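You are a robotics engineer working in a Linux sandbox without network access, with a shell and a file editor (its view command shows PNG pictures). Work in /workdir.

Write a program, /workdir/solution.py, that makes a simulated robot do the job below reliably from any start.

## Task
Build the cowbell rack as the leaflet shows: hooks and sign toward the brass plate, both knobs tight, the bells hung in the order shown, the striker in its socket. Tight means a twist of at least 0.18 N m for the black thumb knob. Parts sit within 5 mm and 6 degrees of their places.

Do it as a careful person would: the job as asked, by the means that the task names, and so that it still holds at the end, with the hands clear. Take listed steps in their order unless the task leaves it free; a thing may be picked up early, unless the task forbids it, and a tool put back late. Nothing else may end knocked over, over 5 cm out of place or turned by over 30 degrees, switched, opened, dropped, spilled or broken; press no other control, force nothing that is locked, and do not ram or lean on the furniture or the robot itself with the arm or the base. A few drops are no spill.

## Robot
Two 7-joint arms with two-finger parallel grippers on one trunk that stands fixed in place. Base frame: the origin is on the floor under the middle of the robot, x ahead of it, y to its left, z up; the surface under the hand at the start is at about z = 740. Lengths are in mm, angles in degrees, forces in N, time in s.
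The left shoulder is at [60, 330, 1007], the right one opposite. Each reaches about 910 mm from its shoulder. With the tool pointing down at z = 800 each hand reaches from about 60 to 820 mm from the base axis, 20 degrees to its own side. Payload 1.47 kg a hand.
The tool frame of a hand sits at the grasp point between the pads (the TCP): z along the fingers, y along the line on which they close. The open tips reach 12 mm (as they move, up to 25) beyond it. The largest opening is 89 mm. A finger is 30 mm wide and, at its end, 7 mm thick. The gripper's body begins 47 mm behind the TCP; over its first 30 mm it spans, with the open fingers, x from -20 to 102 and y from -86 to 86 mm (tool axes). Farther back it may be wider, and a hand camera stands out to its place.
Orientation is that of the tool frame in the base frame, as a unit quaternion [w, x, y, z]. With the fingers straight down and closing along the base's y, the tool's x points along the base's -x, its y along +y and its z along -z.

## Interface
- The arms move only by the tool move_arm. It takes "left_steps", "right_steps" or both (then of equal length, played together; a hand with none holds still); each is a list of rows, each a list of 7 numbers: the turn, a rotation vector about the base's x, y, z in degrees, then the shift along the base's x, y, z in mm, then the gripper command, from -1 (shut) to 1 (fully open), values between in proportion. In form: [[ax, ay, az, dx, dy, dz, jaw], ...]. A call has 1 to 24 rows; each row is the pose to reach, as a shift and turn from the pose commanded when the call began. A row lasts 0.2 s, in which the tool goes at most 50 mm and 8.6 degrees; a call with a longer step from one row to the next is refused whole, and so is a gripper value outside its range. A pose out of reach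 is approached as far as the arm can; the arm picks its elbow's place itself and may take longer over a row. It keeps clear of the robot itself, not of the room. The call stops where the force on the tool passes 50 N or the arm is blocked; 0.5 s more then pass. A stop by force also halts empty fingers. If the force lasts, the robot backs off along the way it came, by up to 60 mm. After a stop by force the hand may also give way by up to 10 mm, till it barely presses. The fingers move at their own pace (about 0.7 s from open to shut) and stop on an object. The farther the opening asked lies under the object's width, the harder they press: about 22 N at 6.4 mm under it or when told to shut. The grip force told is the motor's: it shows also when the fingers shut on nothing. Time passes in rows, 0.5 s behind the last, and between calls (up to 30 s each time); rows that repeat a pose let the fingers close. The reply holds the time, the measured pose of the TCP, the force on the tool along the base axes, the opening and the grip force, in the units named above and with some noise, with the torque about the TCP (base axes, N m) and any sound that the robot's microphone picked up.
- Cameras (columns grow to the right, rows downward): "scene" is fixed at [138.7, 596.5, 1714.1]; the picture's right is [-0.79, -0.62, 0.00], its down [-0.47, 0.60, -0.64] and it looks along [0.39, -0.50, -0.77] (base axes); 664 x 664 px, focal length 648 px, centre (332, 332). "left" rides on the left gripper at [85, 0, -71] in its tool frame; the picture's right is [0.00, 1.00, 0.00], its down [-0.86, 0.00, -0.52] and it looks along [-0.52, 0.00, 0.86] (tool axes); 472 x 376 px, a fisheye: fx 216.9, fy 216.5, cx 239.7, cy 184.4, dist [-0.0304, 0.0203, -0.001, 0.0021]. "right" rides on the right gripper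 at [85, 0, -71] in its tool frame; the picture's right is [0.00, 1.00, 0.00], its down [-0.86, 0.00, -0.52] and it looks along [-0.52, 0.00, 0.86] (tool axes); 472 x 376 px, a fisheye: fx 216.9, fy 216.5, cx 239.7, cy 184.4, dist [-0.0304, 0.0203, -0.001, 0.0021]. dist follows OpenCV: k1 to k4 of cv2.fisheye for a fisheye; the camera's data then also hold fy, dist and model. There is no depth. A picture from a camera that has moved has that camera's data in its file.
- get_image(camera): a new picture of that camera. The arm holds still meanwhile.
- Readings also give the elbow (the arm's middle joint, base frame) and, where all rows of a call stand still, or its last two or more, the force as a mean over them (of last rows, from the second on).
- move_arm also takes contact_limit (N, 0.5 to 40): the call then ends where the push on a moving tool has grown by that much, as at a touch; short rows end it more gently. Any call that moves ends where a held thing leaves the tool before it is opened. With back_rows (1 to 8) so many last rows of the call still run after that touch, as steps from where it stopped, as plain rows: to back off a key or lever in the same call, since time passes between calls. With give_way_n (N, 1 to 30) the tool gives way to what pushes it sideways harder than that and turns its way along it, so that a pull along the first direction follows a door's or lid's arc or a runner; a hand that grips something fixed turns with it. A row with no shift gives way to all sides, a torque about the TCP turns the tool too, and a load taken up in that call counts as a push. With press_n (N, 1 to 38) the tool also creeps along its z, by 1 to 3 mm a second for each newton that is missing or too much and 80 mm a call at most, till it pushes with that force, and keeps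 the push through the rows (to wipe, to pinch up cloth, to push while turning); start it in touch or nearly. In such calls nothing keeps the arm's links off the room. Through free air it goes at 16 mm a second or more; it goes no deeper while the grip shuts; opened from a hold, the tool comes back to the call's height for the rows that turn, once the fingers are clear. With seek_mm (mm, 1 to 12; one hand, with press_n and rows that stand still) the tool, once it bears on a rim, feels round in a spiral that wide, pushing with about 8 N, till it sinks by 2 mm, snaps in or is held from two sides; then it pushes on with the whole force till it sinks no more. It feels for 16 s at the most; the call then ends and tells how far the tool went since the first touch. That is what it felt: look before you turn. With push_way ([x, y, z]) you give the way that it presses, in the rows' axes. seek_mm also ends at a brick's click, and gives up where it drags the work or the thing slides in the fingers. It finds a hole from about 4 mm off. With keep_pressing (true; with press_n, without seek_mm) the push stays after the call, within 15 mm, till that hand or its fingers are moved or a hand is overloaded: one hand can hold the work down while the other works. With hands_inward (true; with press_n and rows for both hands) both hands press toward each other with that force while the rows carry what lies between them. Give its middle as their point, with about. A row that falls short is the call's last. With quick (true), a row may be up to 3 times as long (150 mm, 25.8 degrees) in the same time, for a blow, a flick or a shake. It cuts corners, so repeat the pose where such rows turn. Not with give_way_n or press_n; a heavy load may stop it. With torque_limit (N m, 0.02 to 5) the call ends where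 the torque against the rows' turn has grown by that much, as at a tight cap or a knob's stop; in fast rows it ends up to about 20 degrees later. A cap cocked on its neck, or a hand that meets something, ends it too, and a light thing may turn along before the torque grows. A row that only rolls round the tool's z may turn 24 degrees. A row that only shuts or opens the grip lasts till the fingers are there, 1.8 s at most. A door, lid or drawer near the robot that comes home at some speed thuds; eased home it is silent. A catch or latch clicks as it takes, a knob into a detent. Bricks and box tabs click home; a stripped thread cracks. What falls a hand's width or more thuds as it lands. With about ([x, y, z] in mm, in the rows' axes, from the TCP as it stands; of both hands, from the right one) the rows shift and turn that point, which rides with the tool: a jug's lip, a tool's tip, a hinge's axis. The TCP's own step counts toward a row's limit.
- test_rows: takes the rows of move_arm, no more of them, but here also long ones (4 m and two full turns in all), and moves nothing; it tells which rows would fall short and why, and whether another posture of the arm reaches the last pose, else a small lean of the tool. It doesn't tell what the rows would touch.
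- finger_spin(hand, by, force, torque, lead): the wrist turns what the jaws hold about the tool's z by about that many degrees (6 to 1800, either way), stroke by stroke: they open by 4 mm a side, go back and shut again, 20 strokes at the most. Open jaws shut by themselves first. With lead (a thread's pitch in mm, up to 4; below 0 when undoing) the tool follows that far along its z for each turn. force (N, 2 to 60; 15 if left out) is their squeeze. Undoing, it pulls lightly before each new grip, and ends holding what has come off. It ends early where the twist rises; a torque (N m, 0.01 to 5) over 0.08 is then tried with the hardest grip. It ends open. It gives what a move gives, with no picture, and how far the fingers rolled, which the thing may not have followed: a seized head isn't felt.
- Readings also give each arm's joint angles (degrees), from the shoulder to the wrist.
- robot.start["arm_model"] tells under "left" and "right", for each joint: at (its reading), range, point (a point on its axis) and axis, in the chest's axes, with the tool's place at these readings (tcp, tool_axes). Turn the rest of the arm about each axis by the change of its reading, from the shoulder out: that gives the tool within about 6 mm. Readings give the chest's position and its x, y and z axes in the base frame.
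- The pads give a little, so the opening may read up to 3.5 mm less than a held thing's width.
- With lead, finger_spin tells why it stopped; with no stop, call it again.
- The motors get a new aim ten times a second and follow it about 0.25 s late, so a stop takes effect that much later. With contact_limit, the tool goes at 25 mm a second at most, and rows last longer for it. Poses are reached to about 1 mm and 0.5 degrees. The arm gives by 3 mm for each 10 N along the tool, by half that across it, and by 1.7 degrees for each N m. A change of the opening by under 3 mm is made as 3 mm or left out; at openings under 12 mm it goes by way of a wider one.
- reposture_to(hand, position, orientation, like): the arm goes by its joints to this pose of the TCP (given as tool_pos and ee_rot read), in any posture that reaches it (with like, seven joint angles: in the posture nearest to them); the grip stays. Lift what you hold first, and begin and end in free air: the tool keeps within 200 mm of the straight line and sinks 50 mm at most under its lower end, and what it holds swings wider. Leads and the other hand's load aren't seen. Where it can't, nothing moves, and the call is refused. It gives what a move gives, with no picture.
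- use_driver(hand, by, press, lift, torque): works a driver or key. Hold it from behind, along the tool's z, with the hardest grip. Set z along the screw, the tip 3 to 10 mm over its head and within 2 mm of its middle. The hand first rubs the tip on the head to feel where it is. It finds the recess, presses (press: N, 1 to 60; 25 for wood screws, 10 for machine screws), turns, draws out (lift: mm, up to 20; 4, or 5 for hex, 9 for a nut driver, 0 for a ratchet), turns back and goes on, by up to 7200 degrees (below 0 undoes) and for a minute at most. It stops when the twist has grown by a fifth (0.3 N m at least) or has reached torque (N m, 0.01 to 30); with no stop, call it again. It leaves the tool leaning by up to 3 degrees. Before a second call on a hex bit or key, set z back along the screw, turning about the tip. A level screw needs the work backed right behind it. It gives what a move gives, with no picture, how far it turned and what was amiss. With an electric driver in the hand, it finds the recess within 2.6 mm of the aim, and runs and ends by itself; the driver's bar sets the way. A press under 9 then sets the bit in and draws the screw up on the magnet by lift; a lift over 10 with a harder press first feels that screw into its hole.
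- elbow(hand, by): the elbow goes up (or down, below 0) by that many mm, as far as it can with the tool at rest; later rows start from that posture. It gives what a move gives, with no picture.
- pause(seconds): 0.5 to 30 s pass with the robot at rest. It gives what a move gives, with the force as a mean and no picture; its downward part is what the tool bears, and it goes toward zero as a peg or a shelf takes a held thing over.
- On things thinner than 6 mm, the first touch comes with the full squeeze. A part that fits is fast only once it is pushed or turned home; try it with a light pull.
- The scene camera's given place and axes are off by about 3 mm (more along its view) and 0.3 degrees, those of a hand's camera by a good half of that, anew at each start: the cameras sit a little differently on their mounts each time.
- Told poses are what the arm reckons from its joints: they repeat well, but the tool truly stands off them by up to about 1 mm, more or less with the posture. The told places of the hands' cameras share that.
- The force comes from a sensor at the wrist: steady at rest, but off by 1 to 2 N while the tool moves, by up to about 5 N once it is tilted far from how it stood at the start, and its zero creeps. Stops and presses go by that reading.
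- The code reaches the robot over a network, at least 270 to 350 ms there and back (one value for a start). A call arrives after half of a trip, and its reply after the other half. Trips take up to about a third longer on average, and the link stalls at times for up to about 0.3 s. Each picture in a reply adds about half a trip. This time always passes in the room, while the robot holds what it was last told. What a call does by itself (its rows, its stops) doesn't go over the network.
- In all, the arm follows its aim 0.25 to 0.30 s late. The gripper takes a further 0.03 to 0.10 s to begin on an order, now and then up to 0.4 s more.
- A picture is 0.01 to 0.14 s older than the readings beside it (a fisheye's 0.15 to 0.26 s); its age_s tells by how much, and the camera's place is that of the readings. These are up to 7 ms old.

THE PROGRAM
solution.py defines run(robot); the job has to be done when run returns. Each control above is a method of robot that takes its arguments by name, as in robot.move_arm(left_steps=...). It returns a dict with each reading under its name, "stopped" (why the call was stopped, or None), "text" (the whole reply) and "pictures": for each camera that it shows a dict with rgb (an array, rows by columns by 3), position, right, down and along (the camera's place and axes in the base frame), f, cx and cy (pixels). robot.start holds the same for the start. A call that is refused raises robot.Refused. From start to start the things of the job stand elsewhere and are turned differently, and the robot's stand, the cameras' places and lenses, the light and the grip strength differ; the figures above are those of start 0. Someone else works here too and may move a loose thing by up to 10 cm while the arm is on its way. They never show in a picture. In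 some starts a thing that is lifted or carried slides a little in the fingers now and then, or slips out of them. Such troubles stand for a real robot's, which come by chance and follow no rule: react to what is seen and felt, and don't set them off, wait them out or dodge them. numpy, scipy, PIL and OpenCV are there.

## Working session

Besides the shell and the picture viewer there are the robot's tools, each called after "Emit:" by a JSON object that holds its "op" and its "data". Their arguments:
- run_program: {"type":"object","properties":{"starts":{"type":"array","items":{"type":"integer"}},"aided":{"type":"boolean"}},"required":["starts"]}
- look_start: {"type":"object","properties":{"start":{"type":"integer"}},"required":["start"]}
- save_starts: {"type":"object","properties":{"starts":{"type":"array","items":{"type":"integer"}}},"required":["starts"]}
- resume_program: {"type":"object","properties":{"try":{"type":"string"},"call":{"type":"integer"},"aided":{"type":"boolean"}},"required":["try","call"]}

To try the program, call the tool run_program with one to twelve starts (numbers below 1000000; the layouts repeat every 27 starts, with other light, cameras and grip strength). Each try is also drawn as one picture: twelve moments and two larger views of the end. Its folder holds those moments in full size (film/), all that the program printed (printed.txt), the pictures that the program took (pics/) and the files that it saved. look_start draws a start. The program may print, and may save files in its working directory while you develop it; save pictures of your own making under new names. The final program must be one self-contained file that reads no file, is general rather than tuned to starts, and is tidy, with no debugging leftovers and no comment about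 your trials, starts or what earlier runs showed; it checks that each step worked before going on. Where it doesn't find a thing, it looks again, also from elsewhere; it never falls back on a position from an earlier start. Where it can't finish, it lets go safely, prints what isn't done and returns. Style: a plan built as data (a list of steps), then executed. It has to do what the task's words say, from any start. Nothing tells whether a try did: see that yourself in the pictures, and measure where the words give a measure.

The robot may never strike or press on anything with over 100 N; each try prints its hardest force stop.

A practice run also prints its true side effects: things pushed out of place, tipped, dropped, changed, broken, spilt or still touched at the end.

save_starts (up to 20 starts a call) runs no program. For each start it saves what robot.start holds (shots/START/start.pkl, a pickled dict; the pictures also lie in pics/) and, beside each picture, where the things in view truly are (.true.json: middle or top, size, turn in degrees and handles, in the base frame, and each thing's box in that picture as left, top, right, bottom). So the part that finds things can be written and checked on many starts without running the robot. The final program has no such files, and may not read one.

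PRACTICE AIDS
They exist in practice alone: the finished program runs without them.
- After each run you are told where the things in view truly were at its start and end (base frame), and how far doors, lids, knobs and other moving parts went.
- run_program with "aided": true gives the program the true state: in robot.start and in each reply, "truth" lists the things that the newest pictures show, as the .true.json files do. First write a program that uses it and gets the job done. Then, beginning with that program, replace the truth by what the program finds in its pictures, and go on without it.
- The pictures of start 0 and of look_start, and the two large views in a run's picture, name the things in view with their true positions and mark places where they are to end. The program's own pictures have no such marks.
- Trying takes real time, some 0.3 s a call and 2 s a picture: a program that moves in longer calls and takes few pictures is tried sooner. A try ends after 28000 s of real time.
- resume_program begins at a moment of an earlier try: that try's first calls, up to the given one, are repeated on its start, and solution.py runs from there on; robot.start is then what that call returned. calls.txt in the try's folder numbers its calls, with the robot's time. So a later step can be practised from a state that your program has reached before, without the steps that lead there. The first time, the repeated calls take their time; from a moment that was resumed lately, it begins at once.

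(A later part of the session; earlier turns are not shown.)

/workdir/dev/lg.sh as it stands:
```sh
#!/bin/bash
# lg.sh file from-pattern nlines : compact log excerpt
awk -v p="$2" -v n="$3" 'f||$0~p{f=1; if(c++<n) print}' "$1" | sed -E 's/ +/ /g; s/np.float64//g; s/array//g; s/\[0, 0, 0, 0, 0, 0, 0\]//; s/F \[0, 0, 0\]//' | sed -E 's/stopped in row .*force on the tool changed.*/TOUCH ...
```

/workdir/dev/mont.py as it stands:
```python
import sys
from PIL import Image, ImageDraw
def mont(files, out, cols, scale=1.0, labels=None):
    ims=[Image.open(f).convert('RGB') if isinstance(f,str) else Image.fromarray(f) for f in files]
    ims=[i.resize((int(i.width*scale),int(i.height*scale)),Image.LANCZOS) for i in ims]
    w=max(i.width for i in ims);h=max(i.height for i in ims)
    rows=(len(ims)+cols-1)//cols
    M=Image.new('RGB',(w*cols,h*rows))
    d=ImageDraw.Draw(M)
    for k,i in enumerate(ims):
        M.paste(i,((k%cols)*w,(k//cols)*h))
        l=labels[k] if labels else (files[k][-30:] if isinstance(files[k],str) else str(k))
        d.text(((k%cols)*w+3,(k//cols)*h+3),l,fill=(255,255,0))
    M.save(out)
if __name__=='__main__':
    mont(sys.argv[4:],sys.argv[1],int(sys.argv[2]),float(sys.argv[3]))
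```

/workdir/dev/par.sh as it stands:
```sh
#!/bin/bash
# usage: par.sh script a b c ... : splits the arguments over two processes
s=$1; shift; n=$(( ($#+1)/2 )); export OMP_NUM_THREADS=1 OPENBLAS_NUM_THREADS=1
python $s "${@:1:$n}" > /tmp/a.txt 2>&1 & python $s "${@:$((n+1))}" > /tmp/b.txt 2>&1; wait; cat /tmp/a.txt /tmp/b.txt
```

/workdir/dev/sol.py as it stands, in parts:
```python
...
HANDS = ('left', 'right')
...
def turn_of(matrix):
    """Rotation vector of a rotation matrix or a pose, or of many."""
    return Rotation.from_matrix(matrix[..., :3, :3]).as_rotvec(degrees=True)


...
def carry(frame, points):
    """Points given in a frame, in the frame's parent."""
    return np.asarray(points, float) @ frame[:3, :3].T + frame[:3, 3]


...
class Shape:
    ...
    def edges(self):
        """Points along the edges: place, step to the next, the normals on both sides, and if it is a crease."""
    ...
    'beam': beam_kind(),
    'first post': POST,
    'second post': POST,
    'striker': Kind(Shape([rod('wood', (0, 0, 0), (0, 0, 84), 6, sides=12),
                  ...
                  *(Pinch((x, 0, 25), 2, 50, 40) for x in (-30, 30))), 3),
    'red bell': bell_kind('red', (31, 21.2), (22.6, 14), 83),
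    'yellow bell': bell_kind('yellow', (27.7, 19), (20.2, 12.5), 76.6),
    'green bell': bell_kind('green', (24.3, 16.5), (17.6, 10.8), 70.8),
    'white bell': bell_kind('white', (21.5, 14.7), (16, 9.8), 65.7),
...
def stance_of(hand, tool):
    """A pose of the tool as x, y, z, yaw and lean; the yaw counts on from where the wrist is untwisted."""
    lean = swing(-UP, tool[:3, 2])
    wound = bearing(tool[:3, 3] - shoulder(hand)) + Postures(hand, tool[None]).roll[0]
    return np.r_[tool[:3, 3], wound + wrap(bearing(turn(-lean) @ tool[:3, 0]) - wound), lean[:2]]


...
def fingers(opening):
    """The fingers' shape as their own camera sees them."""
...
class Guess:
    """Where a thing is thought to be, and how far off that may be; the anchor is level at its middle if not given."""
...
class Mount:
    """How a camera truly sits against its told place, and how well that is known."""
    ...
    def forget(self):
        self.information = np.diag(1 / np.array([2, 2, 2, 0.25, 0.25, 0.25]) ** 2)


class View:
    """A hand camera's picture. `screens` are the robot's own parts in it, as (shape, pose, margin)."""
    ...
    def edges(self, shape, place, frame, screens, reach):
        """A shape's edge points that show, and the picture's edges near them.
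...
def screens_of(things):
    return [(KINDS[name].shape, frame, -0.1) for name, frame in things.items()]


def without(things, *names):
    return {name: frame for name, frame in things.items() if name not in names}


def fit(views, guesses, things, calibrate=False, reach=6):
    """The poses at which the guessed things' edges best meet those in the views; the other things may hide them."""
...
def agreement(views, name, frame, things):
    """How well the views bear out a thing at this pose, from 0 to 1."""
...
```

Emit:
{"op": "run_program", "data": {"starts": [6], "aided": true}}

```text
start 6: the program ran to its end; ended at 73 s after 41 calls; force stops 0; side effects: none; picture: runs/017_start6/film.png
truly, at the start (base frame, mm): slate rack base middle [587.0, 128.0, 765.0], turned -88.0 degrees; oak post middle [489.0, 383.0, 840.0], turned -86.0 degrees; oak post middle [609.0, 392.0, 840.0], turned -86.0 degrees; hook beam middle [398.0, 55.0, 753.0], turned -87.0 degrees; supper sign middle [585.0, 496.0, 765.0], turned -40.0 degrees; red cowbell middle [533.0, -205.0, 782.0], turned -32.0 degrees; yellow cowbell middle [392.0, -189.0, 778.0], turned -137.0 degrees; green cowbell middle [434.0, -343.0, 776.0], turned -50.0 degrees; white cowbell middle [681.0, -175.0, 773.0], turned 97.0 degrees; bell striker middle [549.0, 388.0, 805.0], turned -86.0 degrees; black thumb knob middle [708.0, 124.0, 751.0], turned 129.0 degrees; black thumb knob middle [413.0, 419.0, 751.0], turned 22.0 degrees; wooden parts holder middle [549.0, 388.0, 760.0], turned 4.0 degrees; bell rack leaflet middle [862.0, 10.0, 873.0], turned -86.0 degrees
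truly, at the end (base frame, mm): slate rack base middle [587.0, 128.0, 765.0], turned -88.0 degrees; oak post middle [489.0, 383.0, 840.0], turned -86.0 degrees; oak post middle [609.0, 392.0, 840.0], turned -86.0 degrees; hook beam middle [398.0, 55.0, 753.0], turned -87.0 degrees; supper sign middle [585.0, 496.0, 765.0], turned -40.0 degrees; red cowbell middle [533.0, -205.0, 782.0], turned -32.0 degrees; yellow cowbell middle [392.0, -189.0, 778.0], turned -137.0 degrees; green cowbell middle [434.0, -343.0, 776.0], turned -50.0 degrees; white cowbell middle [681.0, -175.0, 773.0], turned 97.0 degrees; bell striker middle [549.0, 388.0, 805.0], turned -86.0 degrees; black thumb knob middle [708.0, 124.0, 751.0], turned 129.0 degrees; black thumb knob middle [413.0, 419.0, 751.0], turned 22.0 degrees; wooden parts holder middle [549.0, 388.0, 760.0], turned 4.0 degrees; bell rack leaflet middle [862.0, 10.0, 873.0], turned -86.0 degrees
```

View /workdir/v/m.png

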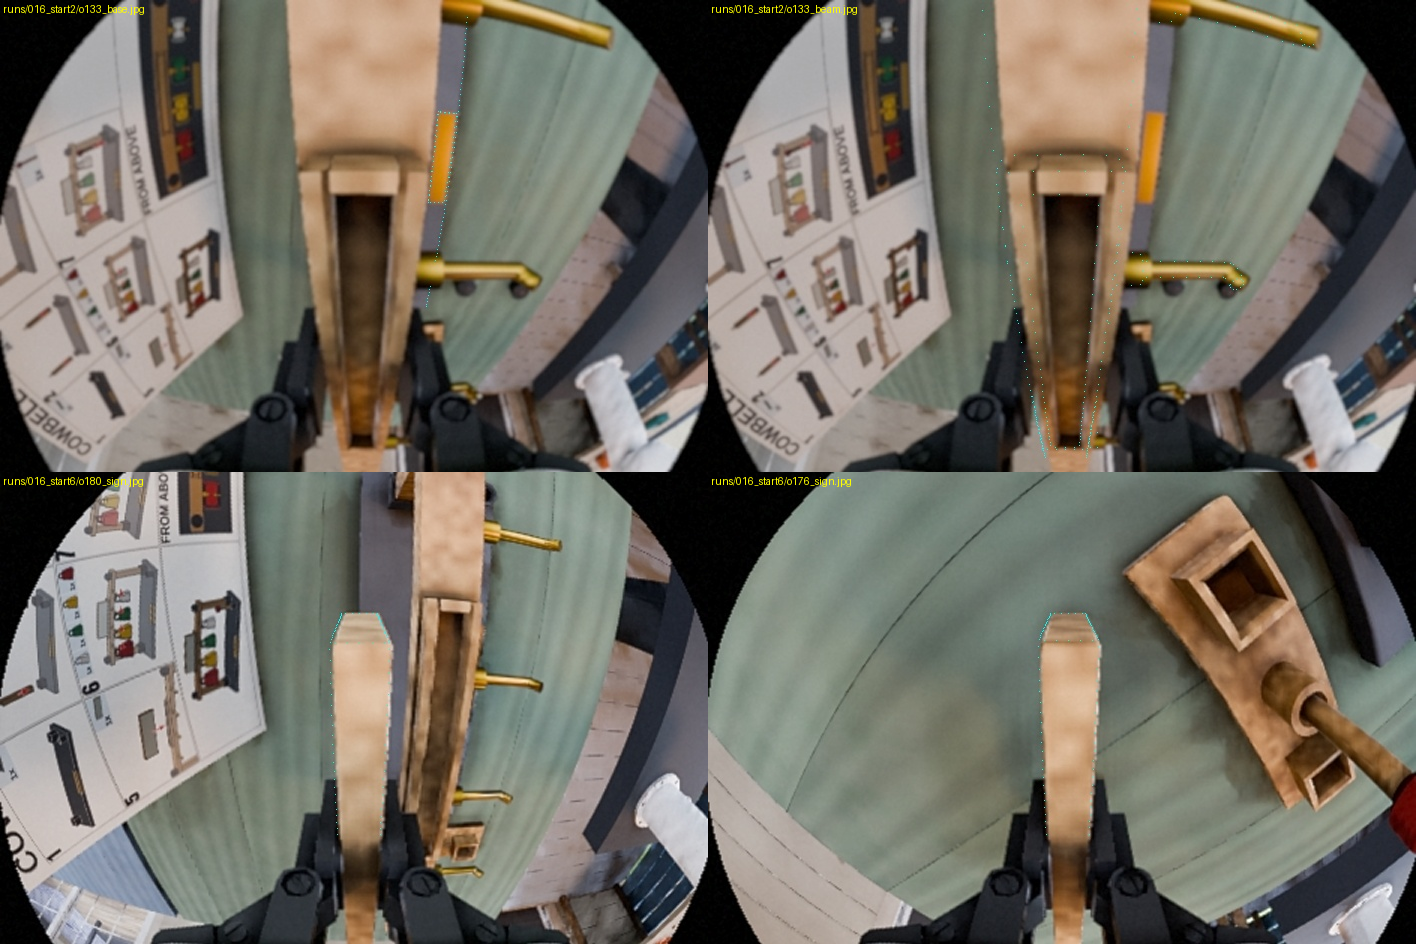

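```bash
cd /workdir && cut -c1-110 runs/017_start6/log.txt | head -42; cat > dev/recs.py <<'E'
from data import *
def load(run):
    R=pickle.load(open(f'/workdir/runs/{run}/rec.pkl','rb'));return [r for r in R if 'tool' in r]
def view(r,mount=None):
    if mount is None: mount=Mount();mount.error=r['mount']
    return View(r['pic'],mount,[(fingers(round(r['width'])),r['tool'],1.)])
E
python - <<'E'
import sys;sys.path.insert(0,'/workdir/dev')
from recs import *
for s in (2,6,0,3):
    R=load(f'016_start{s}');print(s,len(R),{r['hand']:r['mount'].round(2).tolist() for r in R[8:]})
print(R[20]['truth'][0],R[20]['pic'].keys(),R[20]['pic']['age_s'])
E
```

```text
long             t 8.9 meas-cmd [-0.4 -0.5  0.8] [ 0.16  0.   -0.22] cmd [610. 130. 990.] 
pause            t 10.2 meas-cmd [-0.5  0.   0.7] [ 0.16  0.   -0.06] cmd [610. 130. 990.] 
pause            t 12.0 meas-cmd [-0.5  0.   0.7] [ 0.16  0.   -0.06] cmd [610. 130. 990.] 
step(0.5, 0, 0)  t 13.3 meas-cmd [-0.2  0.5  0.4] [ 0.16  0.   -0.06] cmd [610.5 130.  990. ] 
step(0.5, 0, 0)  t 14.5 meas-cmd [-0.7  0.5  0.5] [ 0.16  0.   -0.06] cmd [611. 130. 990.] 
step(1, 0, 0)    t 15.8 meas-cmd [-0.1  0.   0.3] [ 0.16  0.   -0.06] cmd [612. 130. 990.] 
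step(-1, 0, 0)   t 17.1 meas-cmd [-0.7  0.4  0.4] [ 0.16  0.   -0.06] cmd [611. 130. 990.] 
step(-1, 0, 0)   t 18.3 meas-cmd [0.4 0.4 0.4] [ 0.16  0.   -0.06] cmd [610. 130. 990.] 
step(0, 1, 0)    t 19.6 meas-cmd [-0.2  0.4  0.4] [ 0.16  0.   -0.06] cmd [610. 131. 990.] 
step(0, -1, 0)   t 20.8 meas-cmd [0.5 0.5 0.4] [ 0.16  0.   -0.06] cmd [610. 130. 990.] 
step(0, 0, -1)   t 22.1 meas-cmd [-0.6  0.1  0.5] [ 0.16  0.   -0.06] cmd [610. 130. 989.] 
feel             t 25.0 meas-cmd [0.2 0.5 0.3] [ 0.16  0.   -0.06] cmd [610. 130. 959.] 
pause            t 26.3 meas-cmd [0.2 0.5 0.3] [ 0.16  0.   -0.06] cmd [610. 130. 959.] 
up               t 27.9 meas-cmd [-0.8  0.1  0.2] [ 0.16  0.   -0.06] cmd [610. 130. 989.] 
down15           t 30.0 meas-cmd [-0.2  0.2  0.2] [ 0.16  0.   -0.06] cmd [610. 130. 974.] 
down15           t 32.1 meas-cmd [-0.1  0.1  0.1] [ 0.16  0.   -0.06] cmd [610. 130. 959.] 
up               t 33.3 meas-cmd [0.1 0.  0.1] [ 0.    0.   -0.06] cmd [610. 130. 989.] 
x-40             t 34.8 meas-cmd [-0.5  0.3 -0.1] [ 0.16  0.   -0.06] cmd [570. 130. 989.] 
y40              t 36.2 meas-cmd [-0.2  0.5 -0.1] [ 0.    0.   -0.06] cmd [570. 170. 989.] 
back             t 38.5 meas-cmd [-0.6  0.4  0.3] [ 0.16  0.   -0.06] cmd [610. 130. 989.] 
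long             t 43.5 meas-cmd [-0.4  0.   0.2] [ 0.11 -0.06  0.01] cmd [690. 250. 980.] 
pause            t 44.8 meas-cmd [-0.5 -0.1  0.3] [ 0.11 -0.06  0.01] cmd [690. 250. 980.] 
pause            t 46.6 meas-cmd [-0.5 -0.1  0.3] [ 0.11 -0.06  0.01] cmd [690. 250. 980.] 
step(0.5, 0, 0)  t 47.9 meas-cmd [0.  0.4 0.3] [ 0.11 -0.06  0.01] cmd [690.5 250.  980. ] 
step(0.5, 0, 0)  t 49.2 meas-cmd [-0.5  0.3  0.3] [ 0.11 -0.06  0.01] cmd [691. 250. 980.] 
step(1, 0, 0)    t 50.4 meas-cmd [-0.5  1.   0.1] [ 0.11 -0.06  0.01] cmd [692. 250. 980.] 
step(-1, 0, 0)   t 51.7 meas-cmd [-0.4  0.2  0.2] [ 0.11 -0.06  0.01] cmd [691. 250. 980.] 
step(-1, 0, 0)   t 53.0 meas-cmd [-0.1 -0.3  0.3] [ 0.11 -0.06  0.01] cmd [690. 250. 980.] 
step(0, 1, 0)    t 54.2 meas-cmd [-0.7 -0.2  0.5] [ 0.11 -0.06  0.01] cmd [690. 251. 980.] 
step(0, -1, 0)   t 55.5 meas-cmd [-0.6  0.8  0.4] [ 0.11 -0.06  0.01] cmd [690. 250. 980.] 
step(0, 0, -1)   t 56.7 meas-cmd [ 0.  -0.2  0.6] [ 0.11 -0.06  0.01] cmd [690. 250. 979.] 
feel             t 59.6 meas-cmd [-0.4  0.4  0.6] [ 0.11 -0.06  0.01] cmd [690. 250. 949.] 
pause            t 60.9 meas-cmd [-0.4  0.4  0.7] [ 0.11 -0.06  0.01] cmd [690. 250. 949.] 
up               t 62.6 meas-cmd [-0.3  0.5  0.2] [ 0.11 -0.06  0.01] cmd [690. 250. 979.] 
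down15           t 64.6 meas-cmd [-0.2  0.4  0.3] [ 0.11 -0.06  0.01] cmd [690. 250. 964.] 
down15           t 66.7 meas-cmd [-0.3  0.4  0.2] [ 0.11 -0.06  0.01] cmd [690. 250. 949.] 
up               t 68.0 meas-cmd [-0.3  0.5  0.5] [ 0.11 -0.06  0.01] cmd [690. 250. 979.] 
x-40             t 69.4 meas-cmd [-0.1 -0.1  0.3] [ 0.11 -0.06  0.01] cmd [650. 250. 979.] 
y40              t 70.8 meas-cmd [0.  0.6 0.2] [ 0.11 -0.06  0.01] cmd [650. 290. 979.] 
back             t 73.1 meas-cmd [-0.4  0.   0.6] [ 0.11 -0.06  0.01] cmd [690. 250. 979.] 
t: 73.1
left_tool_pos: [689.6, 250.0, 979.6]
2 38 {'right': [1.3, 1.02, 0.06, 0.17, -0.32, 0.33], 'left': [-1.25, -0.05, 1.5, 0.06, -0.06, 0.11]}
6 71 {'left': [0.52, 0.13, 0.83, 0.05, -0.17, -0.14], 'right': [-0.19, 1.11, -2.47, 0.32, 0.09, 0.01]}
0 34 {'right': [1.49, 0.94, -3.15, 0.0, 0.13, 0.14], 'left': [-0.95, -0.43, -0.95, -0.06, -0.17, 0.05]}
3 110 {'left': [-1.25, 0.88, 0.56, 0.03, 0.1, -0.09], 'right': [1.09, 0.45, 1.41, -0.09, -0.1, -0.12]}
{'name': 'slate rack base', 'centre': [671.0, -38.0, 765.0], 'size': [390.0, 125.0, 50.0], 'yaw': 102.0, 'tilt': 0, 'foot_top_z': [740.0, 790.0]} dict_keys(['position', 'right', 'down', 'along', 'f', 'cx', 'cy', 'fy', 'dist', 'model', 'age_s', 'rgb']) 0.253
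```

```bash
cd /workdir && cat > dev/t_cal.py <<'E'
from recs import *
run=sys.argv[1];R=load(run)
for r in R:
    if r['call']<28 or r['hold'] and r['hold'][0]!='beam': continue
    if r['call']>140: break
    v=view(r);T=r['things'];out=[]
    for n in ('base','beam','first post','second post','holder','sign','red bell','green bell'):
        e=v.edges(KINDS[n].shape,T[n],v.frame,screens_of(without(T,n)),2)
        if e is None or len(e[0])<40: continue
        f=fit([v],[Guess(n,T[n])],T,reach=8)[0];out.append(f"{n}:{(carry(f,KINDS[n].shape.core)-carry(T[n],KINDS[n].shape.core))[:2].round(1)}{agreement([v],n,f,T):.2f}")
    print(r['call'],r['hand'][0],stance_of(r['hand'],r['tool']).round(),*out)
E
python dev/t_cal.py 016_start2 | cut -c1-260; head -24 runs/016_start2/log.txt | cut -c1-170 | grep -E "search|track"
```

```text
32 r [ 546. -425.  939.   -0.   -0.   -0.] base:[ 1.8 -0.8]0.56 beam:[ 0.4 -0.3]0.72 red bell:[ 0.9 -1.1]0.77
35 r [ 440. -464.  939. -140.    0.    0.] base:[-0.9  0.8]0.60 beam:[0.4 1.3]0.69 red bell:[0.9 1. ]0.76 green bell:[0.3 1.2]0.74
41 l [550. 220. 966.  18.   0.  -0.] base:[ 0.5 -0.8]0.83 beam:[0.7 0.5]0.68 first post:[-0.3 -0.3]0.78 second post:[ 0.7 -0.1]0.70 holder:[1.5 0.1]0.81 sign:[ 0.3 -0. ]0.80 red bell:[1.2 1.3]0.69
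59 l [656. 129. 975.   8.  -0.   0.] base:[-0.1  0.2]0.75 beam:[ 1.  -2.5]0.66 first post:[0.3 0.3]0.84 second post:[-0.6  0.8]0.80 holder:[ 0.8 -0.4]0.73 sign:[0.6 0.2]0.76 red bell:[ 0.5 -3.9]0.80
64 l [ 627.  127.  919. -160.   -0.  -20.] base:[-1.4 -0.4]0.74 first post:[-2.7 -1.1]0.77 second post:[0.6 0.6]0.85 holder:[-0.7 -0.7]0.69 sign:[ 0.7 -0.5]0.66 green bell:[ 0.3 -2.8]0.78
69 l [664. 254. 966.  18.   0.   0.] base:[0.5 0.2]0.76 beam:[ 1.7 -1.2]0.53 first post:[0.2 0.6]0.77 second post:[-1.  -0.2]0.74 holder:[ 0.8 -0.2]0.75 sign:[ 0.5 -0.2]0.87 red bell:[ 1.1 -1. ]0.77
85 l [518.  23. 954. -60.   0.  -0.] base:[0.4 0.1]0.76 beam:[-0.3 -1.6]0.82 first post:[0.3 0.5]0.80 second post:[-0.9 -0.8]0.74 holder:[ 0.2 -0.5]0.73 sign:[-0.   0.5]0.76
90 r [517.  22. 955.  32.   0.   0.] base:[-0.7 -0.4]0.75 beam:[-0.3 -1.4]0.66 second post:[0.1 0.7]0.74 holder:[-0.8 -1.7]0.67 red bell:[-0.4 -2.9]0.74
108 r [ 705. -202.  974.    8.    0.    0.] base:[0.4 0.3]0.65 beam:[1.1 0.7]0.64 first post:[-0.3  0.2]0.61 second post:[ 1.5 -0.2]0.78 holder:[ 0.7 -2.2]0.72 red bell:[ 0.1 -0.8]0.77 green bell:[-0.1 -0.8]0.70
113 r [ 675. -202.  918.  160.    0.  -20.] base:[1.7 3.1]0.56 second post:[4.4 2.2]0.73 red bell:[1.2 2.2]0.84 green bell:[1.2 2.7]0.71
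118 r [ 667. -239.  904. -120.   28.  -28.] base:[-0.3  4.4]0.55 beam:[-3.9  6.5]0.65 second post:[3.  5.6]0.71 holder:[-2.   3.5]0.59 sign:[-7.3  2.6]0.18 green bell:[-1.2  2.7]0.71
124 r [ 458. -164.  808.   97.  -10.   -1.] base:[ 2.8 -0.7]0.63 beam:[ 1.6 -0.1]0.59 green bell:[0.8 0.6]0.49
129 r [ 461. -171.  798.   97.  -10.   -1.] base:[ 3.  -1.9]0.67 beam:[ 0.4 -0.3]0.52 green bell:[-0.2  0.8]0.40
133 r [679. -41. 979. -81.  11.   2.] base:[-2.6  1.6]0.52 beam:[-2.6 -0.7]0.67
137 r [676. -40. 980. -82.  10.   1.] base:[0.4 0.2]0.52 beam:[-2.2 -0.5]0.65
[28 283s]   search leaflet 8 0.68 [910.3   6.6 740. ] [  0.    0.  -88.5] 
[28 286s]   search base 8 0.64 [656.9 -40.3 740. ] [  0.    0.  -81.5] | truth d[ 1.1  1.3 -0. ] yaw -81.0 tilt 0
[28 289s]   search holder 8 0.64 [607.  237.7 740. ] [ 0.   0.  17.3] 
[28 293s]   search beam 8 0.70 [ 458.9 -174.6  740. ] [ 0.  -0.  96.5] | truth d[ 0.8  0.2 -0.5] yaw 97.0 tilt 0
[28 295s]   track first post 8 0.73 [549.3 218.7 752. ] [ 0.   0.  18.1] moved [ 0.  -1.4  0. ] [-0.   0.   0.8] | truth d[-0.3  1.3 -0.5] yaw -72.0 tilt 0
[28 295s]   track second post 8 0.76 [663.6 254.5 752. ] [ 0.  -0.  17.6] moved [-0.2 -1.3 -0. ] [ 0.  -0.   0.2] | truth d[-0.6  2.5 -0.5] yaw -72.0 tilt 0
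[28 296s]   track striker 8 0.61 [606.4 237.5 752. ] [ 0.   0.  17.3] moved [-0.1 -0.5  0. ] [-0. -0. -0.] | truth d[-0.4  0.5  0. ] yaw -72.0 tilt 0
[28 298s]   search sign 8 0.72 [689.9 315.9 740. ] [0.  0.  0.1] | truth d[-0.9  1.1 -0. ] yaw 1.0 tilt 0
[28 299s]   search red bell 8 0.81 [ 553.7 -441.1  740. ] [ -0.   -0.  -96.2] | truth d[3.3 0.1 0.5] yaw 85.0 tilt 0
[28 301s]   search yellow bell 8 0.78 [ 608.7 -350.7  740. ] [   0.    -0.  -125.2] | truth d[ 2.3  0.7 -0.3] yaw 55.0 tilt 0
[28 303s]   search green bell 8 0.72 [ 831.2 -284.6  740. ] [   0.     0.  -163.5] | truth d[1.8 1.6 0.6] yaw -162.0 tilt 0
[28 306s]   search white bell 8 0.56 [ 485.7 -425.   740. ] [-0.   0.  69.1] | truth d[2.3 0.  0.1] yaw -111.0 tilt 0
[28 308s]   search first knob 8 0.77 [444.5 103.2 740. ] [ 0. -0. -2.] | truth d[-0.5 -0.2 -0. ] yaw -145.0 tilt 0
[28 309s]   search second knob 8 0.74 [525.  108.8 740. ] [-0.   0.  -5.2] | truth d[-0.   0.2 -0. ] yaw 60.0 tilt 0
[35 445s]   search white bell 2 0.64 [ 486.5 -424.7  740. ] [  -0.     0.  -110.4] | truth d[ 1.5 -0.3  0.1] yaw -111.0 tilt 0
```

```bash
cd /workdir && cat > dev/t_cal2.py <<'E'
from recs import *
import sol
def ba(R,names,T,rounds=2):
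    M={h:Mount() for h in HANDS};V=[view(r,M[r['hand']]) for r in R];T={n:T[n] for n in T if n in names or n=='leaflet'}
    for k in range(rounds):
        for m in M.values(): m.forget()
        G=[Guess(n,T[n]) for n in names];T.update(zip(names,fit(V,G,T,True)))
    return M,V,T
for run in sys.argv[1:]:
    R=load(run);names=['base','holder','sign','red bell','yellow bell','green bell','white bell','first knob','second knob','beam']
    T=R[8]['things'];last=[r['call'] for r in R if r['hold'] and r['hold'][0]=='beam'][0]
    if run[-1] in '03': names.remove('base')
    print(run,'used',{r['hand']:r['mount'].round(2).tolist() for r in R[8:]})
    for tag,S in (('survey',R[:8]),('all',[r for r in R if r['call']<last and not r['hold']])):
        M,V,F=ba(S,names,T)
        print('  ',tag,len(S),{h:m.error.round(2).tolist() for h,m in M.items()},'\n      sd',{h:np.sqrt(np.diag(np.linalg.inv(m.information))).round(2).tolist() for h,m in M.items()},'agree',np.mean([agreement(V,n,F[n],F) for n in names]).round(3))
E
dev/par.sh dev/t_cal2.py 016_start2 016_start6
```

```text
016_start2 used {'right': [1.3, 1.02, 0.06, 0.17, -0.32, 0.33], 'left': [-1.25, -0.05, 1.5, 0.06, -0.06, 0.11]}
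   survey 8 {'left': [-0.91, 0.37, 1.34, 0.11, -0.11, 0.1], 'right': [1.51, 1.43, -0.11, 0.23, -0.34, 0.36]} 
      sd {'left': [0.33, 0.43, 0.28, 0.06, 0.04, 0.04], 'right': [0.34, 0.44, 0.26, 0.06, 0.04, 0.04]} agree 0.708
   all 20 {'left': [-1.53, -0.05, 1.94, -0.03, -0.05, 0.0], 'right': [0.01, 0.42, -0.24, 0.15, -0.26, 0.21]} 
      sd {'left': [0.18, 0.23, 0.16, 0.03, 0.02, 0.02], 'right': [0.16, 0.18, 0.14, 0.03, 0.02, 0.02]} agree 0.683
016_start6 used {'left': [0.52, 0.13, 0.83, 0.05, -0.17, -0.14], 'right': [-0.19, 1.11, -2.47, 0.32, 0.09, 0.01]}
   survey 8 {'left': [0.72, 0.06, 0.74, 0.03, -0.2, -0.15], 'right': [-0.18, 1.19, -2.45, 0.33, 0.08, 0.01]} 
      sd {'left': [0.36, 0.39, 0.27, 0.05, 0.05, 0.04], 'right': [0.34, 0.43, 0.3, 0.05, 0.04, 0.04]} agree 0.777
   all 15 {'left': [0.1, 0.6, 0.55, 0.1, -0.14, -0.18], 'right': [-0.12, 1.01, -2.63, 0.32, 0.08, -0.0]} 
      sd {'left': [0.16, 0.2, 0.14, 0.03, 0.02, 0.02], 'right': [0.33, 0.4, 0.28, 0.05, 0.04, 0.03]} agree 0.774
```

```bash
cd /workdir && cat > dev/t_cal3.py <<'E'
from recs import *
exec(open('/workdir/dev/t_cal2.py').read().split('for run in')[0])
R=load('016_start2');names=['base','holder','sign','red bell','yellow bell','green bell','white bell','first knob','second knob','beam']
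T=R[8]['things'];M,V,F=ba([r for r in R if r['call']<129 and not r['hold']],names,T,3)
print({h:m.error.round(2).tolist() for h,m in M.items()});print({n:F[n][:2,3].round(1).tolist() for n in names},turn_of(F['base']))
for r in R:
    if r['call']>140: break
    T={**r['things'],**{n:F[n] for n in names if n!='beam' or r['call']<129}}
    m=Mount();m.error=M[r['hand']].error.copy();m.information=np.diag(1/np.array([1,1,1,.3,.3,.3])**2);v=view(r,m)
    G=[Guess(n,T[n],(.01,)*6) for n in names if not(r['hold'] and n==r['hold'][0])]
    fit([v],G,T,True)
    print(r['call'],r['hand'][0],stance_of(r['hand'],r['tool']).round(),'view error',(m.error-M[r['hand']].error).round(2),'sd',np.sqrt(np.diag(np.linalg.inv(m.information))).round(2)[[0,2,3,5]])
E
python dev/t_cal3.py
```

```text
{'left': [-1.52, -0.03, 1.94, -0.03, -0.05, 0.0], 'right': [0.01, 0.41, -0.24, 0.15, -0.26, 0.21]}
{'base': [657.2, -39.5], 'holder': [605.9, 238.2], 'sign': [689.4, 316.7], 'red bell': [555.2, -441.4], 'yellow bell': [609.5, -350.6], 'green bell': [831.5, -284.2], 'white bell': [487.0, -424.8], 'first knob': [443.9, 103.2], 'second knob': [524.6, 109.0], 'beam': [458.9, -174.4]} [  0.11   0.12 -81.56]
6 l [490. 370. 994.  70.  24.  -9.] view error [-0.16 -0.12 -0.36 -0.08  0.06 -0.13] sd [0.86 0.8  0.13 0.12]
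9 l [670. 280. 995.   0.  -0. -25.] view error [-0.87  0.53 -0.41  0.08  0.01 -0.11] sd [0.51 0.58 0.11 0.04]
11 l [620.  80. 995. -60. -22. -12.] view error [-0.47  0.99  0.14  0.08  0.06 -0.03] sd [0.58 0.41 0.08 0.03]
14 l [ 460.  110.  995. -130.  -19.   16.] view error [ 1.1   0.59 -0.55  0.25 -0.03  0.02] sd [0.56 0.49 0.09 0.03]
18 r [ 490. -370.  996.  -70.  -23.   -9.] view error [ 0.1  -0.4  -0.29 -0.06  0.    0.05] sd [0.61 0.53 0.11 0.05]
21 r [ 670. -280.  995.    0.    0.  -25.] view error [ 1.13  0.01  0.11  0.02 -0.07  0.02] sd [0.47 0.47 0.1  0.03]
23 r [620. -80. 995.  60.  22. -13.] view error [0.74 1.02 0.21 0.12 0.02 0.03] sd [0.61 0.39 0.07 0.04]
26 r [ 460. -110.  995.  130.   19.   16.] view error [ 0.14  0.37  0.61 -0.02  0.1   0.03] sd [0.59 0.47 0.1  0.04]
32 r [ 546. -425.  939.   -0.   -0.   -0.] view error [ 0.33  0.47  0.39  0.06 -0.    0.02] sd [0.44 0.45 0.09 0.04]
35 r [ 440. -464.  939. -140.    0.    0.] view error [-0.21  0.26 -0.12  0.03  0.    0.06] sd [0.62 0.61 0.09 0.07]
41 l [550. 220. 966.  18.   0.  -0.] view error [-0.47 -0.21 -0.46 -0.1   0.04 -0.02] sd [0.45 0.44 0.09 0.04]
46 l [549. 219. 935.  18.   0.   0.] view error [-0.79 -0.4  -0.62 -0.11  0.01 -0.06] sd [0.43 0.41 0.09 0.04]
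49 l [655. 129. 946.   8.  -0.   0.] view error [-0.21 -0.7   0.54 -0.21 -0.12 -0.09] sd [0.45 0.38 0.07 0.03]
59 l [656. 129. 975.   8.  -0.   0.] view error [-0.04 -0.68  0.32 -0.14 -0.13 -0.01] sd [0.47 0.39 0.08 0.03]
64 l [ 627.  127.  919. -160.   -0.  -20.] view error [1.03 0.28 0.27 0.12 0.14 0.02] sd [0.41 0.38 0.11 0.04]
69 l [664. 254. 966.  18.   0.   0.] view error [-0.34 -0.42 -0.02 -0.1  -0.06 -0.01] sd [0.47 0.48 0.11 0.04]
74 l [662. 255. 935.  17.   0.   0.] view error [-0.76 -0.42  0.01 -0.03 -0.02 -0.02] sd [0.44 0.45 0.11 0.04]
78 l [517.  23. 907. -60.   1.  -0.] view error [-0.76  0.13  1.07 -0.06  0.1  -0.01] sd [0.45 0.37 0.08 0.04]
85 l [518.  23. 954. -60.   0.  -0.] view error [-0.42  0.26  0.71 -0.04  0.1   0.  ] sd [0.52 0.4  0.09 0.05]
90 r [517.  22. 955.  32.   0.   0.] view error [ 0.19  0.01 -0.52  0.09 -0.04  0.01] sd [0.49 0.39 0.08 0.04]
95 r [517.  22. 910.  32.   0.   0.] view error [ 0.07  0.14 -0.69  0.08 -0.09  0.04] sd [0.44 0.37 0.07 0.03]
98 r [ 704. -204.  948.    9.    0.    0.] view error [ 0.25 -0.31 -0.23 -0.02 -0.01 -0.08] sd [0.43 0.38 0.09 0.03]
108 r [ 705. -202.  974.    8.    0.    0.] view error [ 0.57 -0.23  0.01 -0.08 -0.03 -0.06] sd [0.46 0.39 0.08 0.03]
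113 r [ 675. -202.  918.  160.    0.  -20.] view error [-1.48 -0.02  0.27 -0.15  0.03  0.03] sd [0.48 0.39 0.1  0.06]
118 r [ 667. -239.  904. -120.   28.  -28.] view error [-0.41 -1.38 -0.77 -0.2  -0.18 -0.2 ] sd [0.4  0.38 0.07 0.05]
124 r [ 458. -164.  808.   97.  -10.   -1.] view error [-0.36 -0.01  0.49  0.03  0.11  0.1 ] sd [0.36 0.37 0.07 0.05]
129 r [ 461. -171.  798.   97.  -10.   -1.] view error [ 0.02  0.24 -0.26 -0.03 -0.18 -0.05] sd [0.67 0.74 0.14 0.14]
133 r [679. -41. 979. -81.  11.   2.] view error [-0.82 -0.22 -0.88 -0.07 -0.08 -0.12] sd [0.79 0.8  0.14 0.15]
137 r [676. -40. 980. -82.  10.   1.] view error [-0.57 -0.29 -0.88 -0.09 -0.07 -0.07] sd [0.79 0.8  0.14 0.15]
```

```bash
cd /workdir && dev/lg.sh runs/016_start3/log.txt "STEP beam" 22 200 | tail -18; dev/lg.sh runs/016_start3/log.txt "STEP striker" 60 200 | cut -c1-185; grep -h "first touch" runs/016_start3/log.txt | cut -c130-
```

```text
[193] track beam 1 0.57 [495.5 -6.8 768.6] [ -0.1 0.2 -81.9] moved [ 0.2 -0.1 -1.1] [ 0.2 -0. -0.1] | truth d[-0.3 -1.1 -0.2] yaw -82.0 tilt 1
[193] plan beam held right pinch (0, 0, 10) from [495.3 -6.7 798.2 98.1 -0.2 0.2] to [622.6 -50.7 940.2 -69.2 0.2 0. ] 
[198] track beam 1 0.68 [622.1 -47.9 953.9] [ 1.5 -1.3 110.9] moved [-0.8 2.1 1.4] [1.2 0.4 0. ] | truth d[-0.2 -0.4 -1.5] yaw 111.0 tilt 1
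[198] track base 1 0.78 [644.2 -43. 740.4] [ -0.1 0.1 110.5] moved [ 1.2 0.1 -0.2] [-0. 0. -0.] | truth d[-0.1 -0.1 -0.4] yaw 111.0 tilt 0
[202] track beam 1 0.68 [623.3 -49.7 952.8] [ 0. -0.5 110.9] moved [-0.1 0.5 0.1] [ 0.1 -0.1 0.2] | truth d[ 0.7 -0.9 -1.5] yaw 111.0 tilt 1
[202] track base 1 0.78 [644.2 -42.5 740.3] [ -0.1 0.2 110.5] moved [ 0.1 0.5 -0.2] [-0. 0. -0.] | truth d[-0.2 -0.6 -0.3] yaw 111.0 tilt 0
[209] mv right {'cl': 6} [625.5 -52.1 953.3] F [0.1, -0.5, 1.7] w 28.2 TOUCH
[210] mv right {'press_n': 10, 'seek_mm': 4, 'push_way': [0, 0, -1]} [624.9 -52.2 953.2] F [-0.1, -0.7, 7.0] w 28.2 {'the right tool went since the first touch': [-0.9, -0.3, 0.1]}
[211] TROUBLE the right arm fell short [(([623.6, -51.8, 974.4]), [15.7, 33.7, 16.7, 70.3, -10.9, 77.8, 102.3], 28.2)]
[211] plan beam held right pinch (0, 0, 10) from [623.6 -51.8 974.4 -70. -1.5 -0.3] to [624.9 -52.1 938.5 -69.4 -1.1 -0.2] 
[213] track beam 1 0.64 [624.1 -49.8 952.8] [ 4.2 -2.5 110.3] moved [ 0.4 -1. 0.3] [ 3.8 1.4 -0.1] | truth d[ 0.4 0.2 -1.2] yaw 110.0 tilt 4
[213] track base 1 0.78 [644.2 -42.8 740.1] [ -0.1 0.2 110.5] moved [ 0.1 -0.3 -0.2] [-0. 0. -0.1] | truth d[-0.3 -0.3 -0.1] yaw 111.0 tilt 0
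[217] track beam 1 0.67 [623.2 -49.9 952.1] [ 0.6 -0.2 110.4] moved [-0.1 0.4 0.2] [0.6 0.2 0. ] | truth d[ 0.6 -0.5 -1.6] yaw 110.0 tilt 0
[217] track base 1 0.76 [644. -42.7 740.1] [ -0.1 0.3 110.5] moved [-0.3 0.1 -0. ] [-0. 0. 0.] | truth d[ 0. -0.4 -0.1] yaw 111.0 tilt 0
[224] mv right {'cl': 6} [625. -50.2 939.2] F [0.3, -0.3, 0.4] w 28.2 TOUCH
[227] misfit beam 0.48 [ 0. 20.9 171.2] [-0.4 -0.7 0.3]
[231] misfit beam 0.07 [ -0.4 22. 170. ] [-0.1 -0. 0. ]
[231] inspect beam True 0.70 | truth d[-0.1 0.5 -0.6] yaw 111.0 tilt 0
[454] STEP striker
[454] plan striker left pinch (0, 0, 95) from [720.4 231.2 856.8 -6.8 -1.2 -9.9] to [ 625. 137. 864.8 -114.4 -9.2 4.4] 
[458] track striker 1 0.61 [725.7 236.8 752. ] [ -0. -0. 173.2] moved [3.6 5.8 0. ] [0. 0. 0.] | truth d[ 1.3 -0.8 0. ] yaw -96.0 tilt 0
[460] mv left {'cl': 5} [723.3 237.2 857.2] F [0.1, -0.4, -0.3] w 40.6 
[463] track striker 1 0.52 [726.4 236.8 800.2] [ 1.8 -0. 173.2] moved [1.1 0.2 3.6] [ 0.2 1.3 -0. ] | truth d[ 0.6 0.2 -4.2] yaw -96.0 tilt 1
[463] plan striker held left pinch (0, 0, 95) from [724.5 236.9 901.4 -6.8 -1.3 -10. ] to [ 625.6 139.1 861.1 -114.4 -10.3 5. ] 
[467] track striker 1 0.67 [623.2 135.9 807.5] [ 1. 0.3 65.4] moved [-0.8 -0.5 1.3] [ 0.5 0.4 -0. ] | truth d[ 0.1 1.7 -5.5] yaw 157.0 tilt 2
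[467] track base 1 0.65 [644.1 -42.9 739.6] [ 0.1 0.4 110.5] moved [ 0.5 -0.7 -0.5] [-0.2 -0. -0.1] | truth d[-0.2 0.8 0.4] yaw 111.0 tilt 0
[471] track striker 1 0.70 [622.9 135.1 804.3] [ 0.5 0.8 66. ] moved [-0. 0.2 0.1] [ 0.1 0.2 -0. ] | truth d[ 0.3 1.9 -5.3] yaw 157.0 tilt 1
[471] track base 1 0.63 [644.2 -42.8 739.4] [ -0. 0.5 110.5] moved [ 0.1 0.2 -0.2] [-0.1 -0. -0.1] | truth d[-0.3 0.6 0.6] yaw 111.0 tilt 0
[478] mv left {'cl': 6} [627. 139.8 865.1] F [0.0, -0.5, 1.2] w 23.7 TOUCH
[479] mv left {'press_n': 10, 'seek_mm': 4, 'push_way': [0, 0, -1]} [627.2 140.1 862.2] F [-6.4, -2.5, 10.0] w 23.7 {'the left tool went since the first touch': [0.2, 0.3, -2.8]}
[480] TROUBLE the left arm fell short [(([628.6, 143.4, 898.4]), [-15.0, 34.4, 37.6, 89.4, -9.5, 63.0, -92.2], 23.7)]
[480] plan striker held left pinch (0, 0, 95) from [ 628.6 143.4 898.4 -114.1 -11. 3.9] to [ 626.8 140. 858. -114.6 -11.3 4.3] 
[482] track striker 1 0.61 [623.8 135.7 806.2] [ 0.1 1.2 65.4] moved [-0.4 0.1 1.6] [-0.1 0.7 -0. ] | truth d[-1.7 -1.2 -5.2] yaw 162.0 tilt 6
[482] track base 1 0.63 [643. -42.5 739.3] [ -0. 0.6 110.9] moved [-1.2 0.3 -0.1] [-0. 0.1 0.4] | truth d[-0.1 0.3 0.7] yaw 111.0 tilt 0
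[484] track striker 1 0.62 [620. 132. 804.3] [-1.1 2.8 65.5] moved [-1. -1.3 -0. ] [-1.8 1.4 -0. ] | truth d[-0.6 -0.1 -5.3] yaw 162.0 tilt 6
[484] track base 1 0.59 [643. -42.8 739.4] [ -0. 0.6 111. ] moved [ 0.1 -0.3 0.1] [ 0. -0. 0.] | truth d[-0.2 0.6 0.6] yaw 111.0 tilt 0
[488] track striker 1 0.63 [619.7 132.6 804.2] [-0.7 2.5 65.5] moved [-0.6 -0.8 -0.4] [-1.5 1.1 0. ] | truth d[-0.2 1.6 -5.1] yaw 162.0 tilt 4
[488] track base 1 0.60 [643.2 -43.3 740.1] [ 0.1 0.3 111.2] moved [ 0.1 -0.6 0.7] [ 0.3 -0.1 0.2] | truth d[-0.3 1.2 -0.1] yaw 111.0 tilt 0
[495] mv left {'cl': 6} [623.1 138.3 863.4] F [0.0, -0.3, 0.3] w 23.7 TOUCH
[496] mv left {'press_n': 10, 'seek_mm': 4, 'push_way': [0, 0, -1]} [624.3 139. 861.2] F [-5.3, -1.0, 8.6] w 23.0 {'the left tool went since the first touch': [0.8, 1.1, -2.3]}
[498] TROUBLE the left arm fell short [(([626.6, 147.2, 894.7]), [-13.4, 31.2, 35.6, 93.8, -11.8, 58.7, -88.6], 40.6)]
[498] misfit striker 1.01 [173.3 -45.5 22.5] [ -0.1 0.1 -43.3]
[505] inspect striker False 0.38 | truth d[-2.2 -0. -2.2] yaw 168.0 tilt 0
[505] track striker 2 0.66 [619.9 134.8 761.9] [ 0. 0.7 67.9] moved [-2.8 0.1 -0.4] [-0.1 0.5 -0. ] | truth d[ 0.6 -0.1 -1.9] yaw 168.0 tilt 0
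[505] misfit striker 0.86 [174.5 -42.5 22.1] [ 0.4 0.2 -43.3]
[505] STEP review
[511] track base 2 0.65 [640.9 -42.3 740.1] [ 0.1 0.3 110.9] moved [-2.3 0.9 0. ] [ 0. -0. -0.2] | truth d[ 2. 0.3 -0.1] yaw 111.0 tilt 0
[511] misfit first post 0.31 [-167.5 22.2 19.5] [ 0.3 0.2 -1.5]
[511] inspect first post True 0.80 | truth d[ 1.3 -0.6 0.3] yaw -70.0 tilt 0
[511] misfit second post 0.16 [167.3 21.9 20. ] [ 0.2 0.1 90.1]
[511] inspect second post True 0.75 | truth d[ 1.3 0.8 -0.6] yaw -70.0 tilt 0
[511] misfit beam 0.32 [ -0.1 20.4 169.8] [0.4 0.1 0. ]
[511] inspect beam True 0.66 | truth d[ 2. -0.7 -1. ] yaw 111.0 tilt 0
[511] misfit first knob 0.36 [-167.2 1. 18.2] [ -0.3 0.9 114.6]
[511] inspect first knob True 0.61 | truth d[ 2.2 -0.8 -0.7] yaw -118.0 tilt 0
[511] misfit second knob 0.29 [167.4 1.1 17.9] [ 0.4 -0.1 93.2]
[511] inspect second knob True 0.75 | truth d[ 2.1 0.7 -0.5] yaw -141.0 tilt 0
[511] misfit sign 0.21 [-0.4 0.6 17.5] [ 0.4 -0.1 -0.1]
[511] inspect sign True 0.75 | truth d[ 1.3 -0.6 -0. ] yaw 111.0 tilt 0
[511] inspect red bell False 0.43 | truth d[ 9.2 2.8 -0.1] yaw 111.0 tilt 0
[511] STEP red bell
[511] misfit red bell 0.42 [-112. -36.1 -67.7] [ -0. 1.2 179.3]
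[518] inspect red bell False 0.51 | truth d[ 9.2 2.8 -0.1] yaw 111.0 tilt 0
[518] track red bell 2 0.82 [ 703.5 -138.8 842.1] [ -0.2 0.1 -69.4] moved [ 8.9 3. -0.5] [-0.2 0.6 0.3] | truth d[ 0.4 -0.3 0.4] yaw 111.0 tilt 0
[518] misfit red bell 2.01 [-112.4 -45. -68.1] [ 0. 0.2 179.6]
[518] plan red bell right pinch (0, 0, 68) from [ 707.2 -137.3 929.5 20.6 3.4 -9.2] to [ 699.5 -138.9 930.2 21. 3.5 -9. ] 
[521] track red bell 1 0.74 [ 703.8 -138.9 842.1] [ -0.2 0.1 -69.2] moved [ 0.3 -0.1 0. ] [-0. 0. 0.2] | truth d[ 0. -0.2 0.4] yaw 111.0 tilt 0
[523] mv right {'cl': 5} [ 707.7 -137.5 929.6] F [-0.6, -0.2, 0.8] w 44.8 
[527] track red bell 1 0.70 [ 741.8 -123.6 854.6] [ -0.6 0.6 -68.7] moved [-0.9 0.1 -0.2] [0.1 0.4 0.1] | truth d[-0.3 0.4 -0.1] yaw 111.0 tilt 1
[527] plan red bell held right pinch (0, 0, 68) from [ 746.9 -121.9 942.2 21.3 3.3 -9. ] to [ 700.1 -138.8 930.5 21. 3.3 -9.4] 
[529] track red bell 1 0.71 [ 734.6 -124.8 856.2] [ -0.1 0.7 -69.2] moved [-0. 0.2 -0.1] [0. 0.2 0. ] | truth d[-0.1 0. 0.3] yaw 111.0 tilt 1
[529] track beam 1 0.63 [622.8 -50.7 910.1] [ 0.2 0.2 111. ] moved [ 1.2 -0.8 -0.4] [ 0.1 -0.1 0. ] | truth d[ 1.1 -0. -0.5] yaw 111.0 tilt 0
[533] mv right {'cl': 3} [ 701.5 -139.9 942.7] F [-0.5, -0.2, -0.6] w 26.9 
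[534] mv right {'cl': 3} [ 700.7 -139.5 930.1] F [-0.6, -0.7, -0.2] w 26.9 
[537] misfit red bell 0.17 [-110.6 -36.4 -67.6] [ -0. 0.3 -179.9]
[542] misfit red bell 0.40 [-112.9 -36.5 -68. ] [ 1.5 0. 179.4]
[542] inspect red bell True 0.71 | truth d[-0. -0.4 0.8] yaw 111.0 tilt 1
[542] misfit yellow bell 0.26 [-37.4 -37.9 -60.8] [ 0.4 -0.3 179.7]
.2   {'the right tool went since the first touch': [-0.9, -0.3, 0.1]}
.7   {'the left tool went since the first touch': [0.2, 0.3, -2.8]}
0   {'the left tool went since the first touch': [0.8, 1.1, -2.3]}
```

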